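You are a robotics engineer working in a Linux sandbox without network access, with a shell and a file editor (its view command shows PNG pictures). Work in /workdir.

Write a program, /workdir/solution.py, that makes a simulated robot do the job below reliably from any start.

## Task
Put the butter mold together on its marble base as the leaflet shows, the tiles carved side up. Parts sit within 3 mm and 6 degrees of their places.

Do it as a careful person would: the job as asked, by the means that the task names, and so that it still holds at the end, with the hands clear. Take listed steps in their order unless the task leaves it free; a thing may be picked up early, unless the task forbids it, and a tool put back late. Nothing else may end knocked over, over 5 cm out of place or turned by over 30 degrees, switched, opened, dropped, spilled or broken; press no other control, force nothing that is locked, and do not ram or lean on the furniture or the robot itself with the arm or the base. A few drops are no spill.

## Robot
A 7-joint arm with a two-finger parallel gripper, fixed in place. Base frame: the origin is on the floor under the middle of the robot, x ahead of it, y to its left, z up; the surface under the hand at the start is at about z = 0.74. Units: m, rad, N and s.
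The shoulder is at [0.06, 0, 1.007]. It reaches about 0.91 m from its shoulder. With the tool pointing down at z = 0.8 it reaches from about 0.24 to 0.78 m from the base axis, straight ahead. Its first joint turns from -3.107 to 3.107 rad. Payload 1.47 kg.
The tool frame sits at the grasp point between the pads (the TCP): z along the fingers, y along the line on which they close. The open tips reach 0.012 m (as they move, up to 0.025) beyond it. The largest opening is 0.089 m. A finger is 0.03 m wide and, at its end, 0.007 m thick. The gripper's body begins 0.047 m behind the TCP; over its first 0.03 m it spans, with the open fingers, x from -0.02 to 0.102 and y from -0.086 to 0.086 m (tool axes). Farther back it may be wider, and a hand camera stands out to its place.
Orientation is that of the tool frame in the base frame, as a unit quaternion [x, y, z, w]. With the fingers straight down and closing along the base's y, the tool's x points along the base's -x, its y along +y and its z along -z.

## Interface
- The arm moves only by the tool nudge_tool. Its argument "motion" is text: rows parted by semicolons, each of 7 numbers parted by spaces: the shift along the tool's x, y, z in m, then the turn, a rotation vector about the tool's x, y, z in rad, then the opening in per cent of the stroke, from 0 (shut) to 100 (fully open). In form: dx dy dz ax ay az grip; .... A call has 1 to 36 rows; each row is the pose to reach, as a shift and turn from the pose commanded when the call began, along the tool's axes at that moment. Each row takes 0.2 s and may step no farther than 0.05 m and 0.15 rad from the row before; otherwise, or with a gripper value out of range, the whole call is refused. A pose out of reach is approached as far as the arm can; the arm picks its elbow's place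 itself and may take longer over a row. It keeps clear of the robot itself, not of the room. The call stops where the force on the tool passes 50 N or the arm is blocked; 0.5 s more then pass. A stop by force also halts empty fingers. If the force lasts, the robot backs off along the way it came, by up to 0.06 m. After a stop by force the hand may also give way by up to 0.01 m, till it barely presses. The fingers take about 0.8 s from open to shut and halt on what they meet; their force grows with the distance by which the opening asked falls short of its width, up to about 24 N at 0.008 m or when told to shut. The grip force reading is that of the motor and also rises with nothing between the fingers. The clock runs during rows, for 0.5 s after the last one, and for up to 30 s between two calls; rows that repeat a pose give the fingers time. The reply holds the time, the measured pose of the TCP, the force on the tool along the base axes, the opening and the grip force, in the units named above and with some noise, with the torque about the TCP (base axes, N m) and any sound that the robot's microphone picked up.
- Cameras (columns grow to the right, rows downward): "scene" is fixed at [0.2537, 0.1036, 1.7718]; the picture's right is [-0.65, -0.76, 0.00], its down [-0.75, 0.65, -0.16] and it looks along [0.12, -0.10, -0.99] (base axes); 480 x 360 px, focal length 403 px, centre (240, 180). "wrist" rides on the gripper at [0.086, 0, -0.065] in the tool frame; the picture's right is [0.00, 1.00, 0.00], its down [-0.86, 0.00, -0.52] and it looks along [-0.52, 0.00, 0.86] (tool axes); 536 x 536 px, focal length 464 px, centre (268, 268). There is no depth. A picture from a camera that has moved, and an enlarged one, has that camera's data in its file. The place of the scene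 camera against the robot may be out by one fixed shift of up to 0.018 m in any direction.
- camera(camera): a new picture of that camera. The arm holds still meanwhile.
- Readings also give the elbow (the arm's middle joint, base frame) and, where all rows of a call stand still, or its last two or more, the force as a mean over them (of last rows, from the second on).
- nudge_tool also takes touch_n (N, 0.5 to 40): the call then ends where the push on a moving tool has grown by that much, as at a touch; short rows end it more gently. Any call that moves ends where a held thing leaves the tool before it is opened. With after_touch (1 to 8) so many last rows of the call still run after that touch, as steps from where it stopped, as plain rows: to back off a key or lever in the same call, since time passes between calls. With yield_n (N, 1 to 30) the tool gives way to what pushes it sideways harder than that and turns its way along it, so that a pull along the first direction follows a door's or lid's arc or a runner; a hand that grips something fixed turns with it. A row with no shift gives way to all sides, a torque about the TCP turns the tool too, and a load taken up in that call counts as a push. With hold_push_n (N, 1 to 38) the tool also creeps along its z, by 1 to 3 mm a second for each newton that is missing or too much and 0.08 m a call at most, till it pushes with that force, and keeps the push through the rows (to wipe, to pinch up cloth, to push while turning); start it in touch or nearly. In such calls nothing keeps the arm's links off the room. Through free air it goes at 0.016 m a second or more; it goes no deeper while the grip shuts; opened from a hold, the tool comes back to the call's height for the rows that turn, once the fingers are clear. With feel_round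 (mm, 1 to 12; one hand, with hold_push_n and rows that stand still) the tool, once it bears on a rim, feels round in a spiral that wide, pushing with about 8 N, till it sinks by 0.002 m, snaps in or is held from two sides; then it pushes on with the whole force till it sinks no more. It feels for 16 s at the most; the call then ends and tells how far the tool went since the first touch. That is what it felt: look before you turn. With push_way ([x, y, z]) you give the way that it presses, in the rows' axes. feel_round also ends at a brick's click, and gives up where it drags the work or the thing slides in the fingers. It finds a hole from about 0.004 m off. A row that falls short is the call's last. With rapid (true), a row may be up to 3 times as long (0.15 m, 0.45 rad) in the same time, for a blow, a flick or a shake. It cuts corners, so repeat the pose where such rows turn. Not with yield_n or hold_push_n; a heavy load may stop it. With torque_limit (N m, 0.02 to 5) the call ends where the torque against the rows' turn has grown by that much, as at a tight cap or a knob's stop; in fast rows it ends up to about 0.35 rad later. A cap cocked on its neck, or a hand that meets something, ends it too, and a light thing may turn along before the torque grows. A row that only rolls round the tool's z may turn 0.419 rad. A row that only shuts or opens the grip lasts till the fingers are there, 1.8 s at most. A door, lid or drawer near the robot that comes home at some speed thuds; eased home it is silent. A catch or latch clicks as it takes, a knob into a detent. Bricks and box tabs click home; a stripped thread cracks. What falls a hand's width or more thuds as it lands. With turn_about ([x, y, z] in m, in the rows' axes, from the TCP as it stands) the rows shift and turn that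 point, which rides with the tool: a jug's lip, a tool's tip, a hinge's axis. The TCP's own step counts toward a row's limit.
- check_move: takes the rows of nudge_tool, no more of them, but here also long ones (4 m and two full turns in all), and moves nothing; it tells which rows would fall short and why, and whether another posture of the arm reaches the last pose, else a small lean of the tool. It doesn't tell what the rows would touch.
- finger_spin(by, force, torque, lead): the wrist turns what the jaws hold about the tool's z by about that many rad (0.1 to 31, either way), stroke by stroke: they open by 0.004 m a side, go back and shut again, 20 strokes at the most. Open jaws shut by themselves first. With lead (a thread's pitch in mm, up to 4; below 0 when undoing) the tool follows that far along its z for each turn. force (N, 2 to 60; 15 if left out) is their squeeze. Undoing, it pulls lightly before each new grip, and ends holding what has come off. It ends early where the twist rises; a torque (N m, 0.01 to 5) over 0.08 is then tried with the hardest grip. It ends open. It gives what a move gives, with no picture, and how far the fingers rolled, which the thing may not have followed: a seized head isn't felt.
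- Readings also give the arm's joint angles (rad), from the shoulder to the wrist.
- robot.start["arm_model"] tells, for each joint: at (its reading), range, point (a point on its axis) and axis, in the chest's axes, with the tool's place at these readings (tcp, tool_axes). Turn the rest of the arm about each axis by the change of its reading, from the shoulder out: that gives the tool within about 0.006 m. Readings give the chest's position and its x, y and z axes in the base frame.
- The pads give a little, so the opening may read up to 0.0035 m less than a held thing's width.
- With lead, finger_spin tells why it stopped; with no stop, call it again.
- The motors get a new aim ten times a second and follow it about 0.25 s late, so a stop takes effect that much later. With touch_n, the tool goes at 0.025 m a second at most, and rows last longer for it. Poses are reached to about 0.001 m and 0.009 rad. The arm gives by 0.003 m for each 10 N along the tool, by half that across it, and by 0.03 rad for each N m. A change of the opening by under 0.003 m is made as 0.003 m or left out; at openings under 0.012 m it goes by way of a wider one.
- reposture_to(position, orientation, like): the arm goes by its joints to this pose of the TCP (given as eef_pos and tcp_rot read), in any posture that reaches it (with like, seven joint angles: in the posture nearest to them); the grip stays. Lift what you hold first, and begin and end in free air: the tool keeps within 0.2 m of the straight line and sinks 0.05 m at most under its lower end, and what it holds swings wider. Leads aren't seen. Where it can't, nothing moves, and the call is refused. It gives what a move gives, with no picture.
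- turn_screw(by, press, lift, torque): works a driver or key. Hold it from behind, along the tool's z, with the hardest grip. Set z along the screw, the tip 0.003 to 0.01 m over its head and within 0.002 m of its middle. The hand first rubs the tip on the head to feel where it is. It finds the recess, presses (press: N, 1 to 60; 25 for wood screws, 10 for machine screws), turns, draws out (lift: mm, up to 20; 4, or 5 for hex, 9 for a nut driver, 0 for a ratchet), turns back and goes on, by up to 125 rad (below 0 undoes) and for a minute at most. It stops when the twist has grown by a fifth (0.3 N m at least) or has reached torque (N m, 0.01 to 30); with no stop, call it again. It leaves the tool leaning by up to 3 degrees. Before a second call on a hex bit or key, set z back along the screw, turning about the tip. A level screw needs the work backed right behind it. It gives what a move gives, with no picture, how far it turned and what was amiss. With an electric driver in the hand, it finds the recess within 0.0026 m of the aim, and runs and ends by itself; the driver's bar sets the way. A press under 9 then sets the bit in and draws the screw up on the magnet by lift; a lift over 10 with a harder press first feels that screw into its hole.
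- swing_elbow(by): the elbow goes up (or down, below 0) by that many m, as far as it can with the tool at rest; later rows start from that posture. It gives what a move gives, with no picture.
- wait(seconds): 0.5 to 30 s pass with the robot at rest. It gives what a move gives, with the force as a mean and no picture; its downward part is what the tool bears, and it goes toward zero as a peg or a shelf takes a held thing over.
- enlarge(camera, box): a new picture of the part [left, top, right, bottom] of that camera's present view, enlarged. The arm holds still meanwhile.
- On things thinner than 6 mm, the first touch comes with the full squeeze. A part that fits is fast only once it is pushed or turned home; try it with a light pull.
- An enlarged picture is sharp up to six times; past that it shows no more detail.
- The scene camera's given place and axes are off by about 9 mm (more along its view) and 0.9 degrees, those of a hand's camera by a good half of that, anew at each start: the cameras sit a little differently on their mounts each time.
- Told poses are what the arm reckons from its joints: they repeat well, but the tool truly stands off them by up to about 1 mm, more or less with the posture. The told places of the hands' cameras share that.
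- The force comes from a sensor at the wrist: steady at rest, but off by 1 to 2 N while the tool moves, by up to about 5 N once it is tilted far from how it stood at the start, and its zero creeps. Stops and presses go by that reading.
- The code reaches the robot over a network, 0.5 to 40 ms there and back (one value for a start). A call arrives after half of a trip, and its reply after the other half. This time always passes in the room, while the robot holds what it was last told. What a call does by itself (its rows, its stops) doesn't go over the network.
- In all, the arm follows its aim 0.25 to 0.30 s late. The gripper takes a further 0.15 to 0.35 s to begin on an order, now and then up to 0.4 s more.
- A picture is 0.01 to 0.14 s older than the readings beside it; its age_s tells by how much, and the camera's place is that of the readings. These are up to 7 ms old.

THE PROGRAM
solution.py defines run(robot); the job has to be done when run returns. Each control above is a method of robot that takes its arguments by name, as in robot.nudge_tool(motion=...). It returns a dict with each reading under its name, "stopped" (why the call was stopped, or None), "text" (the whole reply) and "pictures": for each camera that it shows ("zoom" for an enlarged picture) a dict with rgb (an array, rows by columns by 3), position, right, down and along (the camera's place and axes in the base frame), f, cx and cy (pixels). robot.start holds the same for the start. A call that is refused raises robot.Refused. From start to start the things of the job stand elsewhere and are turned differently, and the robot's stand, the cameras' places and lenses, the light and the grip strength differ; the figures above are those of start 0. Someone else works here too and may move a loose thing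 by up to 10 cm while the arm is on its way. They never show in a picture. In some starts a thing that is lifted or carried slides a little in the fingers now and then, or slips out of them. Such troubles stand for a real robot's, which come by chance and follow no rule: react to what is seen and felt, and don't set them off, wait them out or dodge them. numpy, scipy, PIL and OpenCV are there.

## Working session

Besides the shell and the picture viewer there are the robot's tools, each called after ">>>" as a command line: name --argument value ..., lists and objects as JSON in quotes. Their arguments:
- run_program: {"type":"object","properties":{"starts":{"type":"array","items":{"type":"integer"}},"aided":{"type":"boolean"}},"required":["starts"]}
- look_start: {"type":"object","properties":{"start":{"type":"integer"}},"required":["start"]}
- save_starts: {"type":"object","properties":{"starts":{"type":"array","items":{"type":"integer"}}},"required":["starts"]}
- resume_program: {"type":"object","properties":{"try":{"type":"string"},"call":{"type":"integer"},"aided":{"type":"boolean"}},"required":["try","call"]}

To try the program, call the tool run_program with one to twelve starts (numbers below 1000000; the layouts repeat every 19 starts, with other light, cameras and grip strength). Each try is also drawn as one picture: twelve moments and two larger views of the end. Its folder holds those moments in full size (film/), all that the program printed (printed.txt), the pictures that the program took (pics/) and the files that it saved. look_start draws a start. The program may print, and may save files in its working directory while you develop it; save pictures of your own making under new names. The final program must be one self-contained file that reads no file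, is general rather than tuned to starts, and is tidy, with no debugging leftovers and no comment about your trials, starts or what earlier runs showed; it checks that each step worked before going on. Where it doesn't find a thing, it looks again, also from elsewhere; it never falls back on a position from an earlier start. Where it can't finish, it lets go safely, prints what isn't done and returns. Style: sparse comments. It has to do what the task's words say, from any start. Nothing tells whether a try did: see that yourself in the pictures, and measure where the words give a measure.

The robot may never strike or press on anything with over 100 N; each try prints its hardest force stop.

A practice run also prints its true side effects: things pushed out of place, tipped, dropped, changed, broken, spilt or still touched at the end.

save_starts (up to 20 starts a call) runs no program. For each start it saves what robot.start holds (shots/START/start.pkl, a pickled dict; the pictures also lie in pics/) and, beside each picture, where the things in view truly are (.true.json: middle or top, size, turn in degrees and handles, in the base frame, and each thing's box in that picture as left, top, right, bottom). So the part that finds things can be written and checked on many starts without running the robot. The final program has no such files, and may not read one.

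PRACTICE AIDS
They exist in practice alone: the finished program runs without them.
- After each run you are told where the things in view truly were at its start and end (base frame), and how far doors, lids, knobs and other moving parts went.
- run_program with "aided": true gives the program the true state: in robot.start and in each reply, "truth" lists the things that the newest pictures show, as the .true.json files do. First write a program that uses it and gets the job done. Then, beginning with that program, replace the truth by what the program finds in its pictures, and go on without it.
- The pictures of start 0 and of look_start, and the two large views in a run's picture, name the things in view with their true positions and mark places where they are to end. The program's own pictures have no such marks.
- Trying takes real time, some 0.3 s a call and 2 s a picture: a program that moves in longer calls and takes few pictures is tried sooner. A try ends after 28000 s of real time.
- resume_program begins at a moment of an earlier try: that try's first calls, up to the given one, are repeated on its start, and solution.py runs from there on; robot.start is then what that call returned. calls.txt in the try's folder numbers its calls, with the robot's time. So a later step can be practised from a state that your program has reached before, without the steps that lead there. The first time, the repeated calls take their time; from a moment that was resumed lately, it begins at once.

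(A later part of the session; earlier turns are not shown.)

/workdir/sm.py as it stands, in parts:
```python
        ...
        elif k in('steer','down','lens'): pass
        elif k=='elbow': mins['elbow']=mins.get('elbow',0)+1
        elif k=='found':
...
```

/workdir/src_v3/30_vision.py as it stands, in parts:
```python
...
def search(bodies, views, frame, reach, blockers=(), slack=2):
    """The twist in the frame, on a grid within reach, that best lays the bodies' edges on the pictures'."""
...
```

>>> run_program --starts '[39,41,45,46,47,49,51,53,54,55]'

```text
start 39: the program ran to its end; ended at 1009 s after 433 calls; force stops 0; side effects: none; picture: runs/019_start39/film.png
truly, at the start (base frame, m): marble mold base middle [0.327, 0.444, 0.758], turned -55.0 degrees; carved tile middle [0.186, 0.396, 0.748], turned -129.0 degrees; carved tile middle [0.169, 0.634, 0.748], turned 51.0 degrees; carved tile middle [0.261, 0.681, 0.748], turned 175.0 degrees; grooved side middle [0.446, 0.536, 0.764], turned -54.0 degrees; grooved side middle [0.046, 0.674, 0.764], turned 63.0 degrees; end board middle [0.49, 0.346, 0.769], turned -41.0 degrees; end board middle [0.52, 0.32, 0.769], turned -41.0 degrees; thin divider middle [0.551, 0.293, 0.769], turned -41.0 degrees; thin divider middle [0.581, 0.267, 0.769], turned -41.0 degrees; pinned clamp middle [0.69, 0.339, 0.755], turned 40.0 degrees; pinned clamp middle [0.265, 0.313, 0.755], turned -170.0 degrees; triple presser middle [0.553, 0.087, 0.769], turned -101.0 degrees; slotted holder middle [0.566, 0.28, 0.748], turned -41.0 degrees
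truly, at the end (base frame, m): marble mold base middle [0.333, 0.422, 0.758], turned -56.0 degrees; grooved side middle [0.356, 0.437, 0.786], turned 124.0 degrees; grooved side middle [0.31, 0.406, 0.786], turned 124.0 degrees; end board middle [0.292, 0.482, 0.786], turned -56.0 degrees; end board middle [0.373, 0.361, 0.786], turned -56.0 degrees; thin divider middle [0.319, 0.441, 0.786], turned -56.0 degrees; thin divider middle [0.346, 0.402, 0.786], turned -56.0 degrees; pinned clamp middle [0.383, 0.348, 0.807], turned -56.0 degrees; pinned clamp middle [0.284, 0.495, 0.807], turned 124.0 degrees; triple presser middle [0.333, 0.422, 0.804], turned -56.0 degrees; leaflet middle [0.694, 0.561, 0.873], turned -43.0 degrees; slotted holder middle [0.565, 0.281, 0.748], turned -41.0 degrees
truly, parts that move: red mailer right inner wall turns from 90 (shut) to 0 (open) degrees: 0 at the start, 0 to 0 on the way, 0 at the end; red mailer right back ear turns from 90 (shut) to 0 (open) degrees: 0 at the start, 0 to 0 on the way, 0 at the end; red mailer right outer wall turns from 90 (shut) to 0 (open) degrees: -0 at the start, -0 to -0 on the way, -0 at the end

start 41: the program ran to its end; ended at 776 s after 370 calls; force stops 0; side effects: mould staple0 on the floor; picture: runs/019_start41/film.png
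truly, at the start (base frame, m): marble mold base middle [0.368, 0.403, 0.758], turned -41.0 degrees; carved tile middle [0.464, 0.48, 0.748], turned 73.0 degrees; carved tile middle [0.323, 0.68, 0.748], turned 53.0 degrees; carved tile middle [0.167, 0.385, 0.748], turned -56.0 degrees; grooved side middle [0.197, 0.608, 0.764], turned 70.0 degrees; grooved side middle [0.164, 0.458, 0.764], turned 138.0 degrees; end board middle [0.537, 0.268, 0.769], turned -48.0 degrees; end board middle [0.564, 0.238, 0.769], turned -48.0 degrees; thin divider middle [0.591, 0.209, 0.769], turned -48.0 degrees; thin divider middle [0.617, 0.179, 0.769], turned -48.0 degrees; pinned clamp middle [0.471, 0.077, 0.755], turned -138.0 degrees; pinned clamp middle [0.516, 0.147, 0.755], turned -106.0 degrees; triple presser middle [0.354, 0.239, 0.769], turned 138.0 degrees
truly, at the end (base frame, m): marble mold base middle [0.368, 0.4, 0.758], turned -40.0 degrees; carved tile middle [0.404, 0.37, 0.767], turned 50.0 degrees; carved tile middle [0.333, 0.431, 0.767], turned 50.0 degrees; carved tile middle [0.368, 0.4, 0.767], turned 50.0 degrees; grooved side middle [0.386, 0.421, 0.786], turned -40.0 degrees; grooved side middle [0.35, 0.379, 0.786], turned 140.0 degrees; end board middle [0.423, 0.353, 0.786], turned -40.0 degrees; end board middle [0.312, 0.447, 0.786], turned -40.0 degrees; thin divider middle [0.386, 0.384, 0.786], turned -40.0 degrees; thin divider middle [0.35, 0.415, 0.786], turned -40.0 degrees; pinned clamp middle [0.288, -0.015, 0.006], turned 76.0 degrees; pinned clamp middle [0.437, 0.343, 0.807], turned -40.0 degrees; triple presser middle [0.353, 0.238, 0.769], turned 137.0 degrees; slotted holder middle [0.604, 0.194, 0.748], turned -48.0 degrees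; leaflet middle [0.683, 0.521, 0.873], turned -40.0 degrees
truly, parts that move: red mailer right inner wall turns from 90 (shut) to 0 (open) degrees: 0 at the start, 0 to 0 on the way, 0 at the end; red mailer right wall top turns from 90 (shut) to 0 (open) degrees: 0 at the start, 0 to 0 on the way, 0 at the end
Not finished, because a pinned clamp was not found. Still to be placed: 1 x pinned clamp, 1 x triple presser.

start 45: the program ran to its end; ended at 909 s after 424 calls; force stops 0; side effects: none; picture: runs/019_start45/film.png
truly, at the start (base frame, m): marble mold base middle [0.488, 0.079, 0.758], turned 149.0 degrees; carved tile middle [0.48, 0.233, 0.748], turned 100.0 degrees; carved tile middle [0.573, 0.341, 0.748], turned 67.0 degrees; carved tile middle [0.644, 0.339, 0.748], turned -18.0 degrees; grooved side middle [0.365, 0.387, 0.764], turned -77.0 degrees; grooved side middle [0.292, 0.095, 0.764], turned -99.0 degrees; end board middle [0.593, -0.162, 0.769], turned -101.0 degrees; end board middle [0.585, -0.202, 0.769], turned -101.0 degrees; thin divider middle [0.577, -0.241, 0.769], turned -101.0 degrees; thin divider middle [0.569, -0.28, 0.769], turned -101.0 degrees; pinned clamp middle [0.33, -0.132, 0.755], turned 94.0 degrees; pinned clamp middle [0.38, -0.28, 0.755], turned 149.0 degrees; triple presser middle [0.458, -0.265, 0.769], turned 104.0 degrees; slotted holder middle [0.573, -0.26, 0.748], turned -101.0 degrees
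truly, at the end (base frame, m): marble mold base middle [0.488, 0.079, 0.758], turned 149.0 degrees; grooved side middle [0.503, 0.103, 0.786], turned -31.0 degrees; grooved side middle [0.475, 0.055, 0.786], turned 149.0 degrees; end board middle [0.551, 0.042, 0.786], turned -31.0 degrees; end board middle [0.427, 0.117, 0.787], turned 149.0 degrees; thin divider middle [0.509, 0.067, 0.786], turned 149.0 degrees; thin divider middle [0.469, 0.091, 0.786], turned -31.0 degrees; pinned clamp middle [0.412, 0.124, 0.807], turned 149.0 degrees; pinned clamp middle [0.565, 0.034, 0.807], turned -31.0 degrees; triple presser middle [0.489, 0.08, 0.804], turned -31.0 degrees; leaflet middle [0.77, -0.013, 0.873], turned -85.0 degrees
truly, parts that move: red mailer right inner wall turns from 90 (shut) to 0 (open) degrees: 0 at the start, 0 to 0 on the way, 0 at the end; red mailer right wall top turns from 90 (shut) to 0 (open) degrees: 0 at the start, 0 to 0 on the way, 0 at the end

start 46: the program ran to its end; ended at 1005 s after 449 calls; force stops 0; side effects: none; picture: runs/019_start46/film.png
truly, at the start (base frame, m): marble mold base middle [0.47, -0.01, 0.758], turned -90.0 degrees; carved tile middle [0.576, 0.284, 0.748], turned -2.0 degrees; carved tile middle [0.583, 0.035, 0.748], turned -126.0 degrees; carved tile middle [0.596, -0.055, 0.748], turned -9.0 degrees; grooved side middle [0.431, 0.296, 0.764], turned 78.0 degrees; grooved side middle [0.338, 0.232, 0.764], turned -100.0 degrees; end board middle [0.484, -0.201, 0.769], turned -90.0 degrees; end board middle [0.484, -0.241, 0.769], turned -90.0 degrees; thin divider middle [0.484, -0.281, 0.769], turned -90.0 degrees; thin divider middle [0.485, -0.321, 0.769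], turned -90.0 degrees; pinned clamp middle [0.331, -0.213, 0.755], turned 161.0 degrees; pinned clamp middle [0.598, -0.209, 0.755], turned -67.0 degrees; triple presser middle [0.337, -0.046, 0.769], turned 126.0 degrees; leaflet middle [0.752, 0.051, 0.873], turned -87.0 degrees; slotted holder middle [0.484, -0.301, 0.748], turned -90.0 degrees
truly, at the end (base frame, m): marble mold base middle [0.468, -0.012, 0.758], turned -90.0 degrees; grooved side middle [0.496, -0.011, 0.786], turned -90.0 degrees; grooved side middle [0.44, -0.012, 0.786], turned 90.0 degrees; end board middle [0.468, -0.084, 0.786], turned -90.0 degrees; end board middle [0.468, 0.061, 0.786], turned 90.0 degrees; thin divider middle [0.468, -0.035, 0.786], turned -90.0 degrees; thin divider middle [0.468, 0.012, 0.786], turned 90.0 degrees; pinned clamp middle [0.467, 0.078, 0.807], turned 90.0 degrees; pinned clamp middle [0.468, -0.101, 0.807], turned -90.0 degrees; triple presser middle [0.469, -0.012, 0.804], turned 90.0 degrees; leaflet middle [0.752, 0.051, 0.873], turned -87.0 degrees; slotted holder middle [0.485, -0.301, 0.748], turned -89.0 degrees
truly, parts that move: red mailer right inner wall turns from 90 (shut) to 0 (open) degrees: 0 at the start, 0 to 0 on the way, 0 at the end

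start 47: the program ran to its end; ended at 767 s after 373 calls; force stops 0; side effects: none; picture: runs/019_start47/film.png
truly, at the start (base frame, m): marble mold base middle [0.478, 0.03, 0.758], turned -80.0 degrees; carved tile middle [0.228, 0.197, 0.748], turned 142.0 degrees; carved tile middle [0.541, 0.251, 0.748], turned 144.0 degrees; carved tile middle [0.327, 0.101, 0.748], turned -175.0 degrees; grooved side middle [0.375, 0.338, 0.764], turned 114.0 degrees; grooved side middle [0.284, 0.257, 0.764], turned 92.0 degrees; end board middle [0.488, -0.151, 0.769], turned -95.0 degrees; end board middle [0.485, -0.191, 0.769], turned -95.0 degrees; thin divider middle [0.481, -0.231, 0.769], turned -95.0 degrees; thin divider middle [0.477, -0.27, 0.769], turned -95.0 degrees; pinned clamp middle [0.55, -0.307, 0.755], turned -177.0 degrees; pinned clamp middle [0.268, -0.06, 0.755], turned -110.0 degrees; triple presser middle [0.362, -0.255, 0.769], turned 78.0 degrees; leaflet middle [0.726, 0.123, 0.873], turned -83.0 degrees; thyme box middle [0.399, 0.505, 0.749], turned 175.0 degrees
truly, at the end (base frame, m): marble mold base middle [0.476, 0.028, 0.758], turned -80.0 degrees; grooved side middle [0.503, 0.033, 0.786], turned -80.0 degrees; grooved side middle [0.448, 0.023, 0.786], turned 100.0 degrees; end board middle [0.488, -0.043, 0.787], turned 100.0 degrees; end board middle [0.464, 0.1, 0.786], turned -80.0 degrees; thin divider middle [0.48, 0.005, 0.786], turned 100.0 degrees; thin divider middle [0.472, 0.051, 0.786], turned -80.0 degrees; pinned clamp middle [0.491, -0.06, 0.807], turned -80.0 degrees; pinned clamp middle [0.46, 0.116, 0.807], turned -80.0 degrees; triple presser middle [0.475, 0.028, 0.804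], turned 100.0 degrees; leaflet middle [0.726, 0.123, 0.873], turned -83.0 degrees; slotted holder middle [0.479, -0.25, 0.748], turned -95.0 degrees
truly, parts that move: red mailer right inner wall turns from 90 (shut) to 0 (open) degrees: 0 at the start, 0 to 0 on the way, 0 at the end; red mailer right wall top turns from 90 (shut) to 0 (open) degrees: 0 at the start, 0 to 0 on the way, 0 at the end

start 49: the program ran to its end; ended at 656 s after 322 calls; force stops 0; side effects: none; picture: runs/019_start49/film.png
truly, at the start (base frame, m): marble mold base middle [0.438, 0.38, 0.758], turned -42.0 degrees; carved tile middle [0.259, 0.661, 0.748], turned -48.0 degrees; carved tile middle [0.488, 0.511, 0.748], turned 85.0 degrees; carved tile middle [0.331, 0.236, 0.748], turned 27.0 degrees; grooved side middle [0.362, 0.568, 0.764], turned 50.0 degrees; grooved side middle [0.196, 0.459, 0.764], turned 140.0 degrees; end board middle [0.605, 0.249, 0.769], turned -45.0 degrees; end board middle [0.633, 0.221, 0.769], turned -45.0 degrees; thin divider middle [0.662, 0.192, 0.769], turned -45.0 degrees; thin divider middle [0.69, 0.164, 0.769], turned -45.0 degrees; pinned clamp middle [0.582, 0.447, 0.755], turned 159.0 degrees; pinned clamp middle [0.468, 0.155, 0.755], turned 152.0 degrees; triple presser middle [0.571, 0.11, 0.769], turned 114.0 degrees; slotted holder middle [0.676, 0.178, 0.748], turned -45.0 degrees
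truly, at the end (base frame, m): marble mold base middle [0.434, 0.376, 0.758], turned -41.0 degrees; grooved side middle [0.453, 0.397, 0.786], turned -41.0 degrees; grooved side middle [0.416, 0.355, 0.786], turned 139.0 degrees; end board middle [0.49, 0.329, 0.786], turned -41.0 degrees; end board middle [0.38, 0.423, 0.786], turned 139.0 degrees; thin divider middle [0.417, 0.391, 0.786], turned -40.0 degrees; thin divider middle [0.453, 0.361, 0.786], turned -41.0 degrees; pinned clamp middle [0.367, 0.434, 0.807], turned -40.0 degrees; pinned clamp middle [0.502, 0.318, 0.807], turned 139.0 degrees; triple presser middle [0.435, 0.376, 0.804], turned 140.0 degrees; leaflet middle [0.699, 0.577, 0.873], turned -39.0 degrees; slotted holder middle [0.675, 0.179, 0.748], turned -45.0 degrees
truly, parts that move: red mailer right inner wall turns from 90 (shut) to 0 (open) degrees: 0 at the start, 0 to 0 on the way, 0 at the end; red mailer right wall top turns from 90 (shut) to 0 (open) degrees: 0 at the start, 0 to 0 on the way, 0 at the end

start 51: the program ran to its end; ended at 817 s after 366 calls; force stops 0; side effects: none; picture: runs/019_start51/film.png
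truly, at the start (base frame, m): marble mold base middle [0.497, 0.027, 0.758], turned -95.0 degrees; carved tile middle [0.614, 0.14, 0.748], turned 107.0 degrees; carved tile middle [0.425, 0.268, 0.748], turned 19.0 degrees; carved tile middle [0.576, 0.234, 0.748], turned 133.0 degrees; grooved side middle [0.312, 0.232, 0.764], turned 70.0 degrees; grooved side middle [0.319, 0.024, 0.764], turned 107.0 degrees; end board middle [0.481, -0.165, 0.769], turned -94.0 degrees; end board middle [0.478, -0.205, 0.769], turned -94.0 degrees; thin divider middle [0.476, -0.245, 0.769], turned -94.0 degrees; thin divider middle [0.473, -0.285, 0.769], turned -94.0 degrees; pinned clamp middle [0.372, -0.118, 0.755], turned 70.0 degrees; pinned clamp middle [0.375, -0.383, 0.755], turned -76.0 degrees; triple presser middle [0.353, -0.227, 0.769], turned 96.0 degrees; thyme box middle [0.449, 0.505, 0.749], turned 175.0 degrees
truly, at the end (base frame, m): marble mold base middle [0.488, 0.02, 0.758], turned -96.0 degrees; grooved side middle [0.516, 0.017, 0.786], turned -96.0 degrees; grooved side middle [0.461, 0.023, 0.786], turned 84.0 degrees; end board middle [0.496, 0.092, 0.786], turned -96.0 degrees; end board middle [0.481, -0.052, 0.786], turned -96.0 degrees; thin divider middle [0.486, -0.003, 0.786], turned -96.0 degrees; thin divider middle [0.491, 0.043, 0.786], turned 84.0 degrees; pinned clamp middle [0.48, -0.068, 0.807], turned 84.0 degrees; pinned clamp middle [0.498, 0.109, 0.807], turned -96.0 degrees; triple presser middle [0.489, 0.019, 0.804], turned 84.0 degrees; leaflet middle [0.782, -0.066, 0.873], turned -83.0 degrees; slotted holder middle [0.475, -0.264, 0.748], turned -94.0 degrees
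truly, parts that move: red mailer right inner wall turns from 90 (shut) to 0 (open) degrees: 0 at the start, 0 to 0 on the way, 0 at the end; red mailer right wall top turns from 90 (shut) to 0 (open) degrees: 0 at the start, 0 to 0 on the way, 0 at the end

start 53: the program ran to its end; ended at 910 s after 420 calls; force stops 0; side effects: none; picture: runs/019_start53/film.png
truly, at the start (base frame, m): marble mold base middle [0.322, 0.4, 0.758], turned -49.0 degrees; carved tile middle [0.212, 0.603, 0.748], turned 11.0 degrees; carved tile middle [0.21, 0.304, 0.748], turned -161.0 degrees; carved tile middle [0.275, 0.795, 0.748], turned -9.0 degrees; grooved side middle [0.067, 0.468, 0.764], turned -27.0 degrees; grooved side middle [0.342, 0.579, 0.764], turned -52.0 degrees; end board middle [0.512, 0.292, 0.769], turned -32.0 degrees; end board middle [0.546, 0.271, 0.769], turned -32.0 degrees; thin divider middle [0.58, 0.25, 0.769], turned -32.0 degrees; thin divider middle [0.613, 0.228, 0.769], turned -32.0 degrees; pinned clamp middle [0.507, 0.063, 0.755], turned -127.0 degrees; pinned clamp middle [0.498, 0.191, 0.755], turned -160.0 degrees; triple presser middle [0.417, 0.15, 0.769], turned -23.0 degrees
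truly, at the end (base frame, m): marble mold base middle [0.321, 0.399, 0.758], turned -49.0 degrees; grooved side middle [0.3, 0.381, 0.786], turned 131.0 degrees; grooved side middle [0.341, 0.418, 0.786], turned -49.0 degrees; end board middle [0.369, 0.345, 0.786], turned -49.0 degrees; end board middle [0.273, 0.454, 0.786], turned -49.0 degrees; thin divider middle [0.337, 0.382, 0.786], turned -49.0 degrees; thin divider middle [0.306, 0.417, 0.786], turned 131.0 degrees; pinned clamp middle [0.262, 0.467, 0.807], turned 131.0 degrees; pinned clamp middle [0.379, 0.333, 0.807], turned 131.0 degrees; triple presser middle [0.322, 0.399, 0.804], turned -49.0 degrees; leaflet middle [0.537, 0.605, 0.873], turned -41.0 degrees; slotted holder middle [0.596, 0.239, 0.748], turned -32.0 degrees
truly, parts that move: red mailer right inner wall turns from 90 (shut) to 0 (open) degrees: 0 at the start, 0 to 0 on the way, 0 at the end; red mailer right lid wing turns from 90 (shut) to 0 (open) degrees: 0 at the start, 0 to 0 on the way, 0 at the end; red mailer right outer wall turns from 90 (shut) to 0 (open) degrees: -0 at the start, -0 to -0 on the way, -0 at the end

start 54: the program ran to its end; ended at 669 s after 317 calls; force stops 0; side effects: none; picture: runs/019_start54/film.png
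truly, at the start (base frame, m): marble mold base middle [0.412, 0.45, 0.758], turned -127.0 degrees; carved tile middle [0.259, 0.728, 0.748], turned -151.0 degrees; carved tile middle [0.359, 0.591, 0.748], turned -103.0 degrees; carved tile middle [0.261, 0.532, 0.748], turned -51.0 degrees; grooved side middle [0.185, 0.526, 0.764], turned 139.0 degrees; grooved side middle [0.301, 0.305, 0.764], turned 128.0 degrees; end board middle [0.52, 0.266, 0.769], turned -62.0 degrees; end board middle [0.538, 0.231, 0.769], turned -62.0 degrees; thin divider middle [0.557, 0.196, 0.769], turned -62.0 degrees; thin divider middle [0.576, 0.16, 0.769], turned -62.0 degrees; pinned clamp middle [0.661, 0.056, 0.755], turned -49.0 degrees; pinned clamp middle [0.677, 0.254, 0.755], turned -106.0 degrees; triple presser middle [0.491, 0.353, 0.769], turned 56.0 degrees; slotted holder middle [0.566, 0.178, 0.748], turned -62.0 degrees
truly, at the end (base frame, m): marble mold base middle [0.411, 0.45, 0.758], turned -127.0 degrees; grooved side middle [0.389, 0.466, 0.786], turned 53.0 degrees; grooved side middle [0.433, 0.433, 0.786], turned -127.0 degrees; end board middle [0.455, 0.508, 0.786], turned 53.0 degrees; end board middle [0.368, 0.392, 0.786], turned 53.0 degrees; thin divider middle [0.425, 0.468, 0.786], turned 53.0 degrees; thin divider middle [0.397, 0.431, 0.787], turned 53.0 degrees; pinned clamp middle [0.358, 0.378, 0.807], turned -126.0 degrees; pinned clamp middle [0.464, 0.521, 0.807], turned -126.0 degrees; triple presser middle [0.411, 0.45, 0.804], turned 54.0 degrees; leaflet middle [0.65, 0.59, 0.873], turned -52.0 degrees
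truly, parts that move: red mailer right inner wall turns from 90 (shut) to 0 (open) degrees: 0 at the start, 0 to 0 on the way, 0 at the end

start 55: the program ran to its end; ended at 586 s after 273 calls; force stops 0; side effects: none; picture: runs/019_start55/film.png
truly, at the start (base frame, m): marble mold base middle [0.333, 0.489, 0.758], turned -48.0 degrees; carved tile middle [0.274, 0.764, 0.748], turned 169.0 degrees; carved tile middle [0.267, 0.403, 0.748], turned 120.0 degrees; carved tile middle [0.371, 0.641, 0.748], turned 140.0 degrees; grooved side middle [0.134, 0.751, 0.764], turned -34.0 degrees; grooved side middle [0.101, 0.519, 0.764], turned 108.0 degrees; end board middle [0.475, 0.318, 0.769], turned -40.0 degrees; end board middle [0.506, 0.292, 0.769], turned -40.0 degrees; thin divider middle [0.536, 0.267, 0.769], turned -40.0 degrees; thin divider middle [0.567, 0.241, 0.769], turned -40.0 degrees; pinned clamp middle [0.453, 0.581, 0.755], turned -128.0 degrees; pinned clamp middle [0.554, 0.455, 0.755], turned 35.0 degrees; triple presser middle [0.375, 0.223, 0.769], turned 76.0 degrees; slotted holder middle [0.552, 0.254, 0.748], turned -40.0 degrees
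truly, at the end (base frame, m): marble mold base middle [0.333, 0.487, 0.758], turned -48.0 degrees; carved tile middle [0.301, 0.522, 0.767], turned 133.0 degrees; carved tile middle [0.333, 0.487, 0.767], turned 132.0 degrees; carved tile middle [0.364, 0.453, 0.767], turned -138.0 degrees; grooved side middle [0.353, 0.506, 0.786], turned -48.0 degrees; grooved side middle [0.312, 0.469, 0.786], turned 132.0 degrees; end board middle [0.284, 0.54, 0.786], turned 132.0 degrees; end board middle [0.381, 0.433, 0.786], turned -48.0 degrees; thin divider middle [0.348, 0.47, 0.786], turned -48.0 degrees; thin divider middle [0.432, 0.399, 0.758], turned -48.0 degrees; pinned clamp middle [0.453, 0.581, 0.755], turned -128.0 degrees; pinned clamp middle [0.554, 0.455, 0.755], turned 35.0 degrees; triple presser middle [0.375, 0.223, 0.769], turned 76.0 degrees; leaflet middle [0.555, 0.716, 0.873], turned -47.0 degrees; slotted holder middle [0.551, 0.254, 0.748], turned -40.0 degrees
truly, parts that move: red mailer right inner wall turns from 90 (shut) to 0 (open) degrees: 0 at the start, 0 to 0 on the way, 0 at the end; red mailer right wall top turns from 90 (shut) to 0 (open) degrees: 0 at the start, 0 to 0 on the way, 0 at the end
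Not finished, because a thin divider cannot be grasped where it lies. Still to be placed: 1 x thin divider, 2 x pinned clamp, 1 x triple presser.
```

```bash
cd /workdir && sed -i "s/elif k=='elbow'/elif k=='SLIPPED' or k=='hunt' and w[3]=='0' or k=='set' and w[3]=='True' and abs(num(t)[3])<2.5: pass\n        elif k=='elbow'/" sm.py && N=40 python3 sm.py 019 | cut -c1-150
```

```text
== 019_start55 takes 14 felt sid elbow 9 seen -1.05 pinch 0.68 seat 0.93 mold 0.79 wall 804 Not finished, because a thin divider cannot be grasped whe
    tile[16] wrong width 0.0
    tile[17] seen [ -1.6 -8.9 -0. 0. 0.1 -29.7] -1.05
    [21] found tile [362. 690.1 748.7] up [ 0. -0. 1.] 1.0
    [26] tile [362. 690.1 748.7] seat 0 cost 1.5 lean 15 > 15 +z +z w41 t 156.0
    [31] tile [273.4 764.3 747.9] seat None cost 3.0 lean 30 > 30 +z +z w41 t 179.0
    side[42] DROPPED 7 12
    [46] found side [207. 503.3 764.7] up [ 0. -0. 1.] 0.9
    [51] side [132.8 750.2 764.7] seat 1 cost 0.6 lean 15 > 15 +z +z w13 t 331.7
    end[63] DROPPED 11 14
    end[67] hunt end 1 [0.3 0.5 0.9]
    [79] found end [116.1 414.8 765.1] up [0. 0. 1.] 0.96
    end[82] hold 0.62 0.52 wide [ -0.3 0. -6.8 1. -34.9 0.1] 0.85 0.89
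    divider[92] DROPPED 8 16
    [96] found divider [430.9 398.2 758.5] up [ 0.3 0.9 -0.4] 0.95
== 019_start54 takes 21 felt end,div seen 0.38 pinch 0.64 seat 0.86 elbow 5 mold 0.56 wall 928 
    [27] tile [258.8 728.4 746.3] seat 1 cost 1.4 lean 15 > 15 +z +z w41 t 116.0
    end[44] DROPPED 4 21
    [48] found end [531.3 196.7 780.7] up [-0. -0. 1.] 0.94
    divider[60] seen [ -0.8 -9.2 -1. -56.3 26.5 3.7] 0.8
    divider[67] seen [ 1.5 -8.8 0.3 0.4 -1.2 213.6] 0.38
    divider[71] holder moved [569.2 169.6 747.9] 0.14
    [71] found divider [579.8 150.2 768.8] up [-1. 0.2 -0. ] 0.82
    [71] divider [579.8 150.2 768.8] seat None cost 2.7 lean -29 > 60 -x +z w5 t 362.2
    [86] clamp [658.9 55.6 757.3] seat 0 cost 1.8 lean -15 > -15 +z +z w68 t 475.3
    presser[93] DROPPED 7 11
    [97] found presser [486.3 367. 761.2] up [-0. 1. 0.] 0.91
    [97] presser [486.3 367. 761.2] seat None cost 7.0 lean -15 > 75 +y +x w58 t 535.0
    [100] presser [272.5 539.7 809.7] seat None cost 3.5 lean -15 > 75 +x +z w22 t 593.1
    presser[101] seen [-2.9 -0.9 -8.5 -4.8 70.2 -3.2] 0.91
    [101] presser [271.7 531.1 808.8] seat None cost 3.0 lean -26 > 60 +x +z w22 t 601.5
    presser[102] approach stopped stopped in row 11: the force on the tool changed by as much [0.5 0.9 0. ] [ -4.5 -12.9 94. ]
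    [102] presser [271.4 531.2 809. ] seat None cost 3.5 lean -11 > 75 +x +z w22 t 609.9
== 019_start49 takes 18 felt til,sid,div,cla elbow 8 seen 0.7 pinch 0.25 seat 0.84 mold 0.64 wall 950 
    tile[22] DROPPED 11 15
    [26] found tile [467.5 344.4 769. ] up [-0.1 0. 1. ] 0.86
    tile[29] hold 0.16 0.09 wide [ 0. 0. -3.1 0.9 -10.1 1. ] 0.94 0.95
    end[52] DROPPED 9 11
    [56] found end [445.3 364.3 800.3] up [-1. 0.3 -0. ] 0.89
    [61] end [445.3 364.3 800.3] seat None cost 6.2 lean 3 > -15 -x +x w48 t 354.0
    [64] end [207.7 441.1 764.6] seat None cost 2.8 lean -30 > 60 +x +z w9 t 381.8
    end[67] set down True [ 0.3 -0.1 3.2] [-0.4 0.3 -0.1]
    divider[74] DROPPED 2 15
    [78] found divider [688.3 166.2 769.4] up [0. 0. 1.] 0.99
    clamp[96] seen [-3.7 0.1 -4.6 20.8 91.5 10. ] 0.86
    clamp[98] pinch 69.2 [-0.7 0.5 0.5 2.9 0.8 3.9] 0.25 173
== 019_start47 takes 18 felt til,div,cla elbow 17 seen 0.71 pinch -0.25 seat 0.8 mold 0.93 wall 993 
    end[44] DROPPED 6 9
    end[48] hunt end 1 [ 0.5 -0. 0.9]
    end[48] REFUSED it found no way there; nothing moved
    end[56] REFUSED it found no way there; nothing moved
    end[59] REFUSED it found no way there; nothing moved
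    [60] found end [483.7 -40.9 814.8] up [-0. 1. -0.] 0.72
    [65] end [483.7 -40.9 814.8] seat None cost 4.3 lean -15 > 75 +y +z w49 t 374.1
    end[66] seen [ 0.4 -4. 1.5 -72.7 5.9 4.3] 0.96
    end[67] pinch 47.9 [ -6.9 0.2 -0.6 -1.6 -11. -2.6] 0.83 96
    end[68] set down True [-0.5 -0.4 -5.8] [0.3 0.4 0.2]
    divider[75] DROPPED 8 13
    [79] found divider [ 501.9 -105.5 754.9] up [ 0. 0.8 -0.5] 0.93
    [84] divider [ 501.9 -105.5 754.9] seat None cost 3.3 lean -12 > 45 +y +z w49 t 530.8
    divider[86] pinch 49.0 [0. 0. 0. 0. 0. 0.] -0.25 0
    clamp[95] DROPPED 5 18
    [99] found clamp [ 551.5 -275.9 746.1] up [-0. -1. -0.] 0.93
    [104] clamp [ 551.5 -275.9 746.1] seat None cost 4.6 lean -30 > 60 -y +z w68 t 664.9
== 019_start41 takes 15 felt end elbow 16 seen -1.05 pinch 0.56 seat 0.74 mold 0.82 wall 1067 Not finished, because a pinned clamp was not found. Stil
    [26] tile [323.5 680.9 748.4] seat 2 cost 1.4 lean 15 > 15 +z +z w41 t 117.5
    tile[28] DROPPED 4 18
    [32] found tile [323. 679.2 748.3] up [-0. -0. 1.] 0.97
    [32] tile [323. 679.2 748.3] seat 2 cost 1.4 lean 15 > 15 +z +z w41 t 153.4
    end[52] DROPPED 7 11
    [56] found end [428.8 252.3 744.9] up [-0. 1. 0.] 0.98
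    [62] end [428.8 252.3 744.9] seat None cost 4.4 lean -15 > 75 +y +z w49 t 318.2
    clamp[85] DROPPED 5 16
    [89] found clamp [503.6 83.2 746.3] up [ 0. -1. -0.] 0.95
    clamp[90] seen [ -4.8 2.3 0.1 0. 0.1 123.7] -1.05
    clamp[94] hunt clamp 1 [0.5 0.1 0.8]
    clamp[106] hunt clamp 2 [0.5 0.1 0.8]
    clamp[109] WIDE [-0.8 -0.5 1.8 2.4 -0.7 1. 2.3] [ 1. -0.1 0. 2.3 -1. 1.6 2.2]
    clamp[111] hunt clamp 3 [0.5 0.1 0.8]
    [123] clamp [503.6 83.2 746.3] seat 0 cost 4.7 lean 60 > -30 -y +z w68 t 701.9
    clamp[123] WIDE [-1.4 -1.2 1.9 1.7 0.1 1.4 1.9] [ 0.9 0.5 -0. 1.6 -0.8 1.9 2.3]
== 019_start45 takes 22 felt end,div,cla elbow 17 seen 0.66 pinch 0.66 seat 0.78 wall 1179 
    [8] WIDE [ 1.8 -0.9 -1.3 2.1 -0.7 1.4 -1.5] [ 0.2 -0.1 -0. 1.7 0.2 1.6 -2.1]
    end[49] DROPPED 4 17
    [53] found end [ 669.2 -189.5 772.9] up [-0.9 0. 0.5] 0.84
    [53] end [ 669.2 -189.5 772.9] seat None cost 6.9 lean 16 > 75 -x +z w9 t 273.3
    end[53] risky travel 0.044 0.044
    end[55] risky travel 0.034 0.024
    divider[63] DROPPED 5 15
    [67] found divider [ 585.6 -155.9 758.1] up [0. 1. 0.] 0.87
    [73] divider [ 585.6 -155.9 758.1] seat None cost 4.0 lean -15 > 75 +y +z w49 t 458.8
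    divider[74] touch down False [0.5 0.3 0.2] 773.2
    clamp[86] hold 0.14 0.04 wide [-0.4 -0. -3.1 -0.3 0.2 0.2] 0.86 0.86
    clamp[90] DROPPED 21 30
    clamp[93] REFUSED it found no way there; nothing moved
    [94] found clamp [500.1 -26.4 746.4] up [ 0. -1. -0.] 0.98
    [94] clamp [500.1 -26.4 746.4] seat None cost 3.6 lean -30 > 60 -y +z w68 t 595.6
    presser[104] DROPPED 6 17
    presser[107] REFUSED it found no way there; nothing moved
    presser[107] WIDE [-0.1 -1.4 -1.6 3.1 -1.1 0.3 -0.6] [ 0. -1.7 -0.8 3. -0.7 0.7 -0.1]
    presser[108] hunt presser 1 [ 0.5 -0.2 0.9]
    presser[119] REFUSED it found no way there; nothing moved
    [120] found presser [ 295.8 -278.7 759.3] up [-0. 1. -0.] 0.87
    [120] presser [ 295.8 -278.7 759.3] seat None cost 6.5 lean -15 > 75 +y +x w58 t 772.0
    [123] presser [548.8 238.5 810. ] seat None cost 3.5 lean -15 > 75 +x +z w22 t 839.2
    presser[124] seen [-1.1 1. -6.6 1.1 6.2 -0.3] 0.66
    [124] presser [543.6 234.3 809. ] seat None cost 3.1 lean -30 > 60 +x +z w22 t 847.2
== 019_start51 takes 20 felt til,til,sid,sid,end,div,cla,cla elbow 11 seen 0.68 pinch 0.57 seat 0.74 mold 0.6 wall 1206 
    tile[17] DROPPED 7 13
    [21] found tile [618.1 101.6 756.2] up [ 0.5 -0. 0.9] 0.83
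    tile[29] hold 0.47 0.47 wide [ 0.3 0.1 -0.7 -0.2 64.6 -0.6] 0.78 0.85
    [31] tile [618.1 101.6 756.2] seat 0 cost 2.9 lean 29 > -0 +z +z w41 t 184.8
    tile[32] seen [-8.6 1.5 -3. 87. 20.3 97.2] 0.7
    [32] tile [618.2 95.6 749.5] seat 0 cost 3.6 lean 27 > -0 +z +z w41 t 195.7
    side[40] DROPPED 4 27
    side[40] WIDE [ 1.6 -0.4 -1.8 2.2 0.5 1.4 -2.3] [-0.2 -0. -0.1 2. 0.8 2. -2.3]
    [44] found side [311.5 223. 764. ] up [ 0. -0. 1.] 0.97
    side[53] hold 0.32 0.22 wide [ 0.2 -0.1 -4.3 -0. -4. -0.3] 0.73 0.61
    divider[69] DROPPED 3 14
    [73] found divider [ 479.4 -294.9 758.7] up [ 0. 1. -0.] 0.82
    [78] divider [ 479.4 -294.9 758.7] seat None cost 7.1 lean -15 > 75 +y +z w49 t 525.3
    divider[79] touch down False [ 0.2 -0.4 1.9] 779.1
    divider[81] hold 0.47 0.64 wide [ 0.9 -0.1 -1.2 0.2 -81.6 0.8] 0.87 0.96
    clamp[89] DROPPED 7 15
    [93] found clamp [321. -21.3 746. ] up [ 0. 1. -0.] 0.97
    clamp[94] seen [ -4.8 -1. -5.2 -28.5 61.7 3.3] 0.82
    clamp[96] pinch 11.9 [ 2.1 0.9 0.4 -0.4 -1.7 4.9] 0.62 77
    clamp[97] hold 0.43 0.43 wide [ 2.8 -0.4 6.4 -0.2 28.1 -1.7] 0.76 0.86
    clamp[99] hold 0.12 0.0 wide [ 0.5 -0.1 -3.4 -0.4 -2.2 -0.7] 0.91 0.86
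    [101] clamp [321. -21.3 746. ] seat None cost 3.8 lean -30 > 60 +y +z w68 t 726.8
== 019_start53 takes 22 felt div,cla elbow 14 seen 0.77 pinch 0.58 seat 0.84 wall 1238 
    tile[17] DROPPED 5 13
    [21] found tile [224.5 587.6 748.1] up [0. 0. 1.] 0.97
    [33] tile [275.1 795.4 749.8] seat None cost 2.9 lean 30 > 30 +z +z w41 t 170.1
    side[43] DROPPED 8 11
    [47] found side [410.2 488.6 746.9] up [-0. 1. 0.] 0.99
    side[47] WIDE [-0.4 -0.3 1.9 2.2 0.4 0.9 1.7] [ 1.4 -0. 0.1 1.9 0. 1.3 2. ]
    [53] side [410.2 488.6 746.9] seat None cost 6.9 lean -15 > 75 +y +x w48 t 333.8
    [56] side [182.1 561. 839.6] seat None cost 3.7 lean -30 > 60 +x +z w13 t 366.6
    end[67] DROPPED 6 12
    [71] found end [485.9 308.2 764.4] up [ 0. -0. 1.] 0.91
    divider[84] DROPPED 8 15
    divider[88] hunt divider 1 [0.4 0.4 0.9]
    [100] found divider [462.6 352. 755.4] up [0.6 0.8 0. ] 0.79
    [106] divider [462.6 352. 755.4] seat None cost 7.9 lean 35 > -0 +y +y w48 t 693.8
    divider[107] seen [-1.1 5.5 -1.3 53. 25.5 92.3] 0.93
    [107] divider [464.4 349.5 758.6] seat None cost 8.0 lean 40 > -0 +y +y w48 t 701.1
    divider[110] hold 0.54 0.47 wide [ 0.1 -0. 0.8 0.2 64.3 -0. ] 0.77 0.83
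    divider[110] stopped: stopped in row 7: the held thing left the tool; the commanded pose is now the measured one [-0.7 -3. 6.7] 27.599999999999998
    [114] found divider [161.7 569.5 742.3] up [0. 1. 0.] 0.95
    [114] divider [161.7 569.5 742.3] seat None cost 6.9 lean -15 > 75 +y +z w49 t 746.6
    divider[115] touch down False [-0.6 -0.5 2.6] 763.2
== 019_start46 takes 23 felt til,sid,sid,end,end,end,div elbow 17 seen 0.67 pinch 0.59 seat 0.82 mold 0.75 wall 1361 
    [-1] risky travel 0.02 0
    [7] REFUSED it found no way there; nothing moved
    [8] WIDE [ 1.6 -1.1 -1.2 2.1 -0.8 1.5 -1.4] [-0.1 -0.2 -0. 1.8 0.2 1.6 -2.1]
    tile[28] DROPPED 4 14
    [32] found tile [576.5 283.5 747.6] up [ 0. -0. 1.] 1.02
    side[40] hold 0.18 0.24 wide [-0.2 -0.1 -5. 0. 6.4 -0.6] 0.75 0.67
    side[45] hold 0.27 0.28 wide [-0.1 0.1 -4.9 -0.2 1.6 -0.6] 0.8 0.72
    end[50] DROPPED 3 11
    end[54] hunt end 1 [ 0.5 -0.2 0.9]
    end[62] REFUSED it found no way there; nothing moved
    end[66] hunt end 2 [ 0.5 -0.2 0.9]
    [71] found end [ 483.8 -228.1 767.4] up [ 0. 0.9 -0.3] 0.56
    end[72] seen [ -4.7 1.3 -2.9 -109.1 67.2 2.9] 1.0
    end[74] pinch 9.2 [-2.9 -0.7 -0.1 -1.1 -6.5 -1.6] 0.73 90
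    end[77] hold 0.52 0.42 wide [ 4.7 0.2 4.3 1.7 -84.4 0.6] 0.81 0.91
    [80] end [ 483.8 -228.1 767.4] seat None cost 2.7 lean 40 > -30 +y +z w49 t 541.8
    end[81] seen [ -0.5 -10.7 -1.8 -176.2 3.3 -6.5] 0.78
    [81] end [ 483.5 -223.8 762. ] seat None cost 3.6 lean -5 > 75 +y +z w49 t 549.2
    end[83] pinch 49.1 [-2.5 -0. 0. 0. -2.5 -1.5] 0.59 151
    end[84] hold 0.21 0.32 wide [ 4.9 -0.5 3.5 0.3 102.2 -0.2] 0.79 0.96
    end[84] set down True [0.7 0.2 8. ] [-0.4 0.4 0. ]
    divider[92] DROPPED 7 15
    divider[92] REFUSED it found no way there; nothing moved
    divider[92] WIDE [-0.1 -1.3 -1.6 3.2 -0.9 0.2 -0.7] [ 0. -1.6 -0.9 2.9 -0.6 0.6 -0.3]
    [96] found divider [ 545.8 -197.3 767.4] up [1. 0. 0.1] 0.93
    [101] divider [ 545.8 -197.3 767.4] seat None cost 2.8 lean -23 > 60 +x +z w5 t 690.7
    divider[104] hold 0.18 0.0 wide [ 6.5 0. -4.5 -0.1 -0.2 0.6] 0.85 0.87
    presser[123] DROPPED 5 12
    presser[123] WIDE [-0.9 -0.6 1.7 2.3 -0.4 1.4 2.2] [ 0.9 -0.1 0.1 2.1 -0.8 2. 2.3]
    [127] found presser [252.2 -92.3 760.4] up [-0. -1. 0.] 0.91
    [127] presser [252.2 -92.3 760.4] seat None cost 6.7 lean -30 > 60 -y +x w58 t 856.4
    [130] presser [479. 200. 809.7] seat None cost 3.7 lean -15 > 75 +x +z w22 t 929.0
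    presser[131] seen [ -2.7 0.1 -6.6 -11.5 71. -0.6] 0.92
    [131] presser [472.3 199.6 809. ] seat None cost 3.2 lean -26 > 60 +x +z w22 t 938.0
    presser[133] pinch 22.0 [-2.8 -0.6 0. -2.3 1.9 0.4] 0.78 183
    presser[137] hold 0.09 0.16 wide [ 0. -0.1 -13.7 1.4 -3.6 1.2] 0.94 0.92
== 019_start39 takes 20 felt til,til,sid,end,div,cla elbow 11 seen 0.8 pinch -0.25 seat 0.79 mold 0.63 wall 1427 
    tile[22] DROPPED 2 11
    [26] found tile [187.7 396.1 748.2] up [-0. -0. 1.] 0.79
    side[38] DROPPED 6 10
    side[42] hunt side 1 [0.4 0.5 0.8]
    [54] found side [411.2 492.8 747.4] up [0. 1. 0.] 0.95
    [60] side [411.2 492.8 747.4] seat None cost 10.5 lean -15 > 75 +y +x w48 t 406.1
    [63] side [137.1 504.9 839.5] seat None cost 2.7 lean -30 > 60 +x +z w13 t 437.9
    clamp[95] DROPPED 6 16
    clamp[98] REFUSED it found no way there; nothing moved
    clamp[99] hunt clamp 1 [0.3 0.4 0.9]
    clamp[99] WIDE [ 2.6 -0.4 -0.5 2.7 -1.3 1.5 2.4] [ 0.2 -0.7 0.4 1.8 -2.2 -1.3 2.3]
    clamp[100] WIDE [ 0.2 -0.8 0.3 2.4 -2.2 -0.9 2.1] [-0.1 -0.7 0.4 1.8 -2.3 -1.3 2.4]
    clamp[101] WIDE [-0.1 -0.8 0.3 2.4 -2.3 -0.9 2.2] [ 1.9 -0.7 -0.4 1.8 2.3 -1.3 -2.4]
    clamp[102] REFUSED it found no way there; nothing moved
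    clamp[102] WIDE [ 1.5 -0.9 -0.4 2.5 2.1 -1.1 -2. ] [ 1.7 -0.7 -0.3 1.9 2.2 -1.4 -2.2]
    clamp[103] WIDE [ 1.3 -1. -0.5 2.5 2. -1.2 -1.9] [ 1.2 -0.7 -0.1 2. 2.3 -1.5 -2. ]
    clamp[104] REFUSED it found no way there; nothing moved
    clamp[104] WIDE [ 1.3 -0.8 -0.7 2.3 2.4 -1.3 -2.2] [ 1.3 -0.6 -0.3 1.8 2.6 -1.7 -2.1]
    clamp[105] WIDE [ 1.5 -0.6 -0.6 2.2 2.6 -1.2 -2.5] [ 0.5 -0.8 0. 2.1 -0. 1.4 0. ]
    [111] found clamp [282. 343. 746.6] up [ 0. 1. -0.] 0.69
    [116] clamp [282. 343. 746.6] seat None cost 6.3 lean -0 > 0 +y +y w68 t 824.9
    clamp[118] pinch 68.1 [-0. -0. 0. 0. 0. -0.] -0.25 0
    [119] clamp [127.6 535.5 746.5] seat None cost 4.2 lean -30 > 60 +y +z w68 t 852.7
    presser[129] DROPPED 4 18
    [133] found presser [549.9 93.8 770.2] up [-0. -0. 1.] 0.85
```

```bash
cd /workdir && cat > felt.py <<'E'
import sys,re,glob
for d in sorted(glob.glob('runs/%s_start*'%sys.argv[1])):
    if len(sys.argv)>2 and d.split('start')[1] not in sys.argv[2:]: continue
    L=[re.sub(r'\s+',' ',l) for l in open(d+'/notes.txt').read().splitlines()]; cur=''
    for i,l in enumerate(L):
        w=l.split(' ')
        if len(w)>1 and w[1] in('tile','side','end','divider','clamp','presser'): cur=w[1]+' '+re.search(r'lean (\S+ > \S+)',l).group(1)+' '+re.search(r' w\d+',l).group(0)
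        if len(w)>1 and w[1]=='felt':
            m=next((x for x in L[i+1:i+4] if ' mold ' in x),'')
            print(d[-2:],w[0],cur,'|',' '.join(L[i-1].split(' ')[2:])[:26],'|',re.search(r'\[[^\]]*\]',l[6:]).group(0),l[-28:],'|',L[i+1].split(' ')[2],'|',' '.join(m.split(' ')[2:])[:22])
E
python3 felt.py 019
```

```text
39 [30] tile 0 > 0  w41 | 1.8 [ 0. -0.8 -0.2] | [-0.4 -4.7 -2.3]  -4.7 -2.3] [ 4.4 -3.4 9.2]  | -0.5 | [-3.8 2.1 -0.3 -0. 0.4
39 [35] tile 0 > 0  w41 | 1.4 [-0.2 -0.2 0.1] | [ 1. -4.7 -2.4] 1. -4.7 -2.4] [6.6 3.5 5.5]  | -1.0 | [-3.9 1.4 -0.5 0.3 1.3
39 [59] side -0 > -0  w13 | 11.3 [-0.3 -1. -0.1] | [ 0.5 -6.7 -13.3] 5 -6.7 -13.3] [-4.8 3. 8. ]  | -2.0 | [ -5.5 2.9 -0.4 0.4 0.
39 [82] end 0 > -0  w9 | 48.4 [ 0.3 -0.9 -0.2] | [ 1.6 -4.1 -46.3] 4.1 -46.3] [-8.8 -2.9 10.3]  | 2.1 | [-3.1 1.8 -0.1 0.2 -0.
39 [92] divider 0 > -0  w5 | 46.4 [ 0. -0.2 -0.1] | [ 0.7 -1.4 -46.4]  or is held from two sides;  | -0.0 | 
39 [126] clamp -0 > -0  w12 | 15.1 [-0.2 0. -0.2] | [ 0.9 -4.8 -15.5] .9 -4.8 -15.5] [1.9 1. 6.7]  | -0.2 | [-4.3 0.2 -0.5 0.2 -0.
41 [70] end -0 > -0  w9 | 46.6 [-0.9 0. -0.8] | [ -1.2 -3.1 -45.9] -3.1 -45.9] [ 1.2 -0.8 7. ]  | 0.8 | [-1.4 1.5 0.1 -0.2 0.5
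45 [46] end 0 > 0  w9 | 48.5 [ 0. -0.2 -0.2] | [ -0.1 0.3 -47.7]  or is held from two sides;  | 0.8 | 
45 [81] divider -0 > -0  w5 | 11.5 [ 0.4 -0.4 0.3] | [ 0.1 0.4 -11.1]  or is held from two sides;  | 0.4 | 
45 [87] clamp 0 > -0  w12 | 15.8 [-0.3 -0.3 0.4] | [ -1. -0.2 -16.2]  or is held from two sides;  | -0.4 | 
46 [36] tile 0 > 0  w41 | 2.4 [-0.5 -0.2 0.6] | [-2.9 -1. -2.5]  or is held from two sides;  | -0.1 | [-1. 1.8 -0.7 -0. -0.2
46 [41] side -0 > 0  w13 | 11.5 [-0.1 0.1 -0.7] | [ -0.3 0.4 -12. ]  or is held from two sides;  | -0.5 | 
46 [47] side 0 > -0  w13 | 12.0 [-0.2 -0.2 -0.8] | [ 0. -0.3 -13. ]  or is held from two sides;  | -1.1 | [-1.2 -0.8 0. 0.1 0. 0
46 [76] end -4 > -0  w9 | 43.2 [ 0.1 -0.3 0.3] | [ 1.7 0.2 -1. ] .7 0.2 -1. ] [-1.5 1.1 7.7]  | 42.3 | 
46 [76] end -4 > -0  w9 | 42.3 [0.2 0.1 0.6] | [-0.2 -0.9 -0.9] 2 -0.9 -0.9] [-0.1 2.4 5.4]  | 41.3 | 
46 [79] end -4 > -0  w9 | 48.8 [ 0.1 -0.1 0.1] | [ -0.1 -1. -48.2] 1 -1. -48.2] [-2.2 0.8 8. ]  | 0.4 | 
46 [109] divider 0 > 0  w5 | 11.2 [0.3 0.2 0.2] | [ 0. 0.5 -10.7]  or is held from two sides;  | 0.4 | 
47 [25] tile 0 > -0  w41 | 2.5 [ 0.1 0.3 -0.3] | [-0.2 -0.7 -4.5] 2 -0.7 -4.5] [-7.9 3.1 8.2]  | -1.8 | [-1.2 1.2 0. 0.6 0. -4
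47 [83] divider 0 > 0  w5 | 46.6 [-0.2 0.2 -0.3] | [ -2.5 -0.8 -45.8]  or is held from two sides;  | 0.6 | 
47 [111] clamp -0 > -0  w12 | 15.9 [-0.2 0.4 -1. ] | [ -0.1 0.1 -15.9]  or is held from two sides;  | 0.0 | 
49 [31] tile -0 > 0  w41 | 2.0 [-0.1 -0.1 0. ] | [-4.4 -4.7 -3.6]  -4.7 -3.6] [-1.9 -1.7 9.8]  | -1.6 | [ 0. 3.4 0.1 -0.2 -1.2
49 [49] side 0 > -0  w13 | 10.7 [-0.5 -0.3 -0.5] | [ -0.9 -1.5 -11. ]  or is held from two sides;  | -0.4 | [0.3 1.5 0. 1.2 0.2 6.
49 [83] divider 0 > -0  w5 | 6.6 [0.3 0.1 0.2] | [ 0. -1.6 -5.6]  or is held from two sides;  | 0.8 | 
49 [101] clamp -1 > 0  w68 | 16.0 [ 0.1 -0.1 0.3] | [ 1.9 -1.3 -17.4]  or is held from two sides;  | -1.5 | 
51 [30] tile -0 > 0  w41 | 1.7 [ 0. -0.3 0. ] | [-3.2 -0.6 -3.1]  or is held from two sides;  | -1.4 | [-0.9 1.2 0.2 -0.1 -0.
51 [37] tile 27 > -0  w41 | 10.4 [-0.5 0.1 0.5] | [-0.8 -0.7 -4.5] .8 -0.7 -4.5] [2.1 5.5 7.4]  | 5.8 | 
51 [49] side 0 > -0  w13 | 11.0 [ 0.5 -1.4 -1.5] | [ -2.7 -4. -11.6]  or is held from two sides;  | -0.6 | [ -4.2 2.2 0.6 -0.7 0.
51 [55] side 0 > 0  w13 | 11.3 [ 0.5 0.1 -0.5] | [ -2.2 0.1 -11.5]  or is held from two sides;  | -0.5 | 
51 [61] end 0 > -0  w9 | 47.1 [ 0.2 -0.2 -0.3] | [ 0.2 -1.5 -46.6]  or is held from two sides;  | 0.5 | 
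51 [86] divider 0 > 0  w5 | 48.8 [ 0.2 -0.2 -0.4] | [ -1.6 -1.5 -46.9]  or is held from two sides;  | 1.7 | [-1.3 2.8 0.3 1. 0.3 1
51 [98] clamp -4 > -0  w12 | 17.1 [0.2 0.3 0.5] | [ -2.7 1.2 -11.2]  or is held from two sides;  | 5.9 | 
51 [98] clamp -4 > -0  w12 | 5.9 [-0.2 0. 0.4] | [-2.1 -1.9 0.3] 1 -1.9 0.3] [ 4.7 -6.1 8.9]  | 6.2 | [-1.3 0.1 -0.3 -0.7 -0
53 [105] divider 0 > -0  w5 | 17.4 [ 0.6 0.5 -0.4] | [ 1.3 0.3 -14.7]  0.3 -14.7] [ 0.9 -8.1 8.7]  | 2.8 | 
53 [133] clamp 0 > -0  w12 | 14.9 [-0.6 -1. -0.7] | [ -1.2 -0.3 -15.6]  or is held from two sides;  | -0.8 | 
54 [58] end -0 > -0  w9 | 47.7 [ 0.2 0.1 -0.2] | [ 0.1 -0.9 -46.8]  or is held from two sides;  | 0.9 | 
54 [65] divider -1 > -0  w5 | 45.4 [ 0.1 0.2 -0.2] | [ -1.2 -2.2 -46.4]  or is held from two sides;  | -1.0 | 
55 [50] side 0 > -0  w13 | 11.8 [ 0.1 -0.1 -1. ] | [ -0.6 -2.2 -11.6]  or is held from two sides;  | 0.2 | [-0.3 1.1 0.3 0.8 -0.1
```

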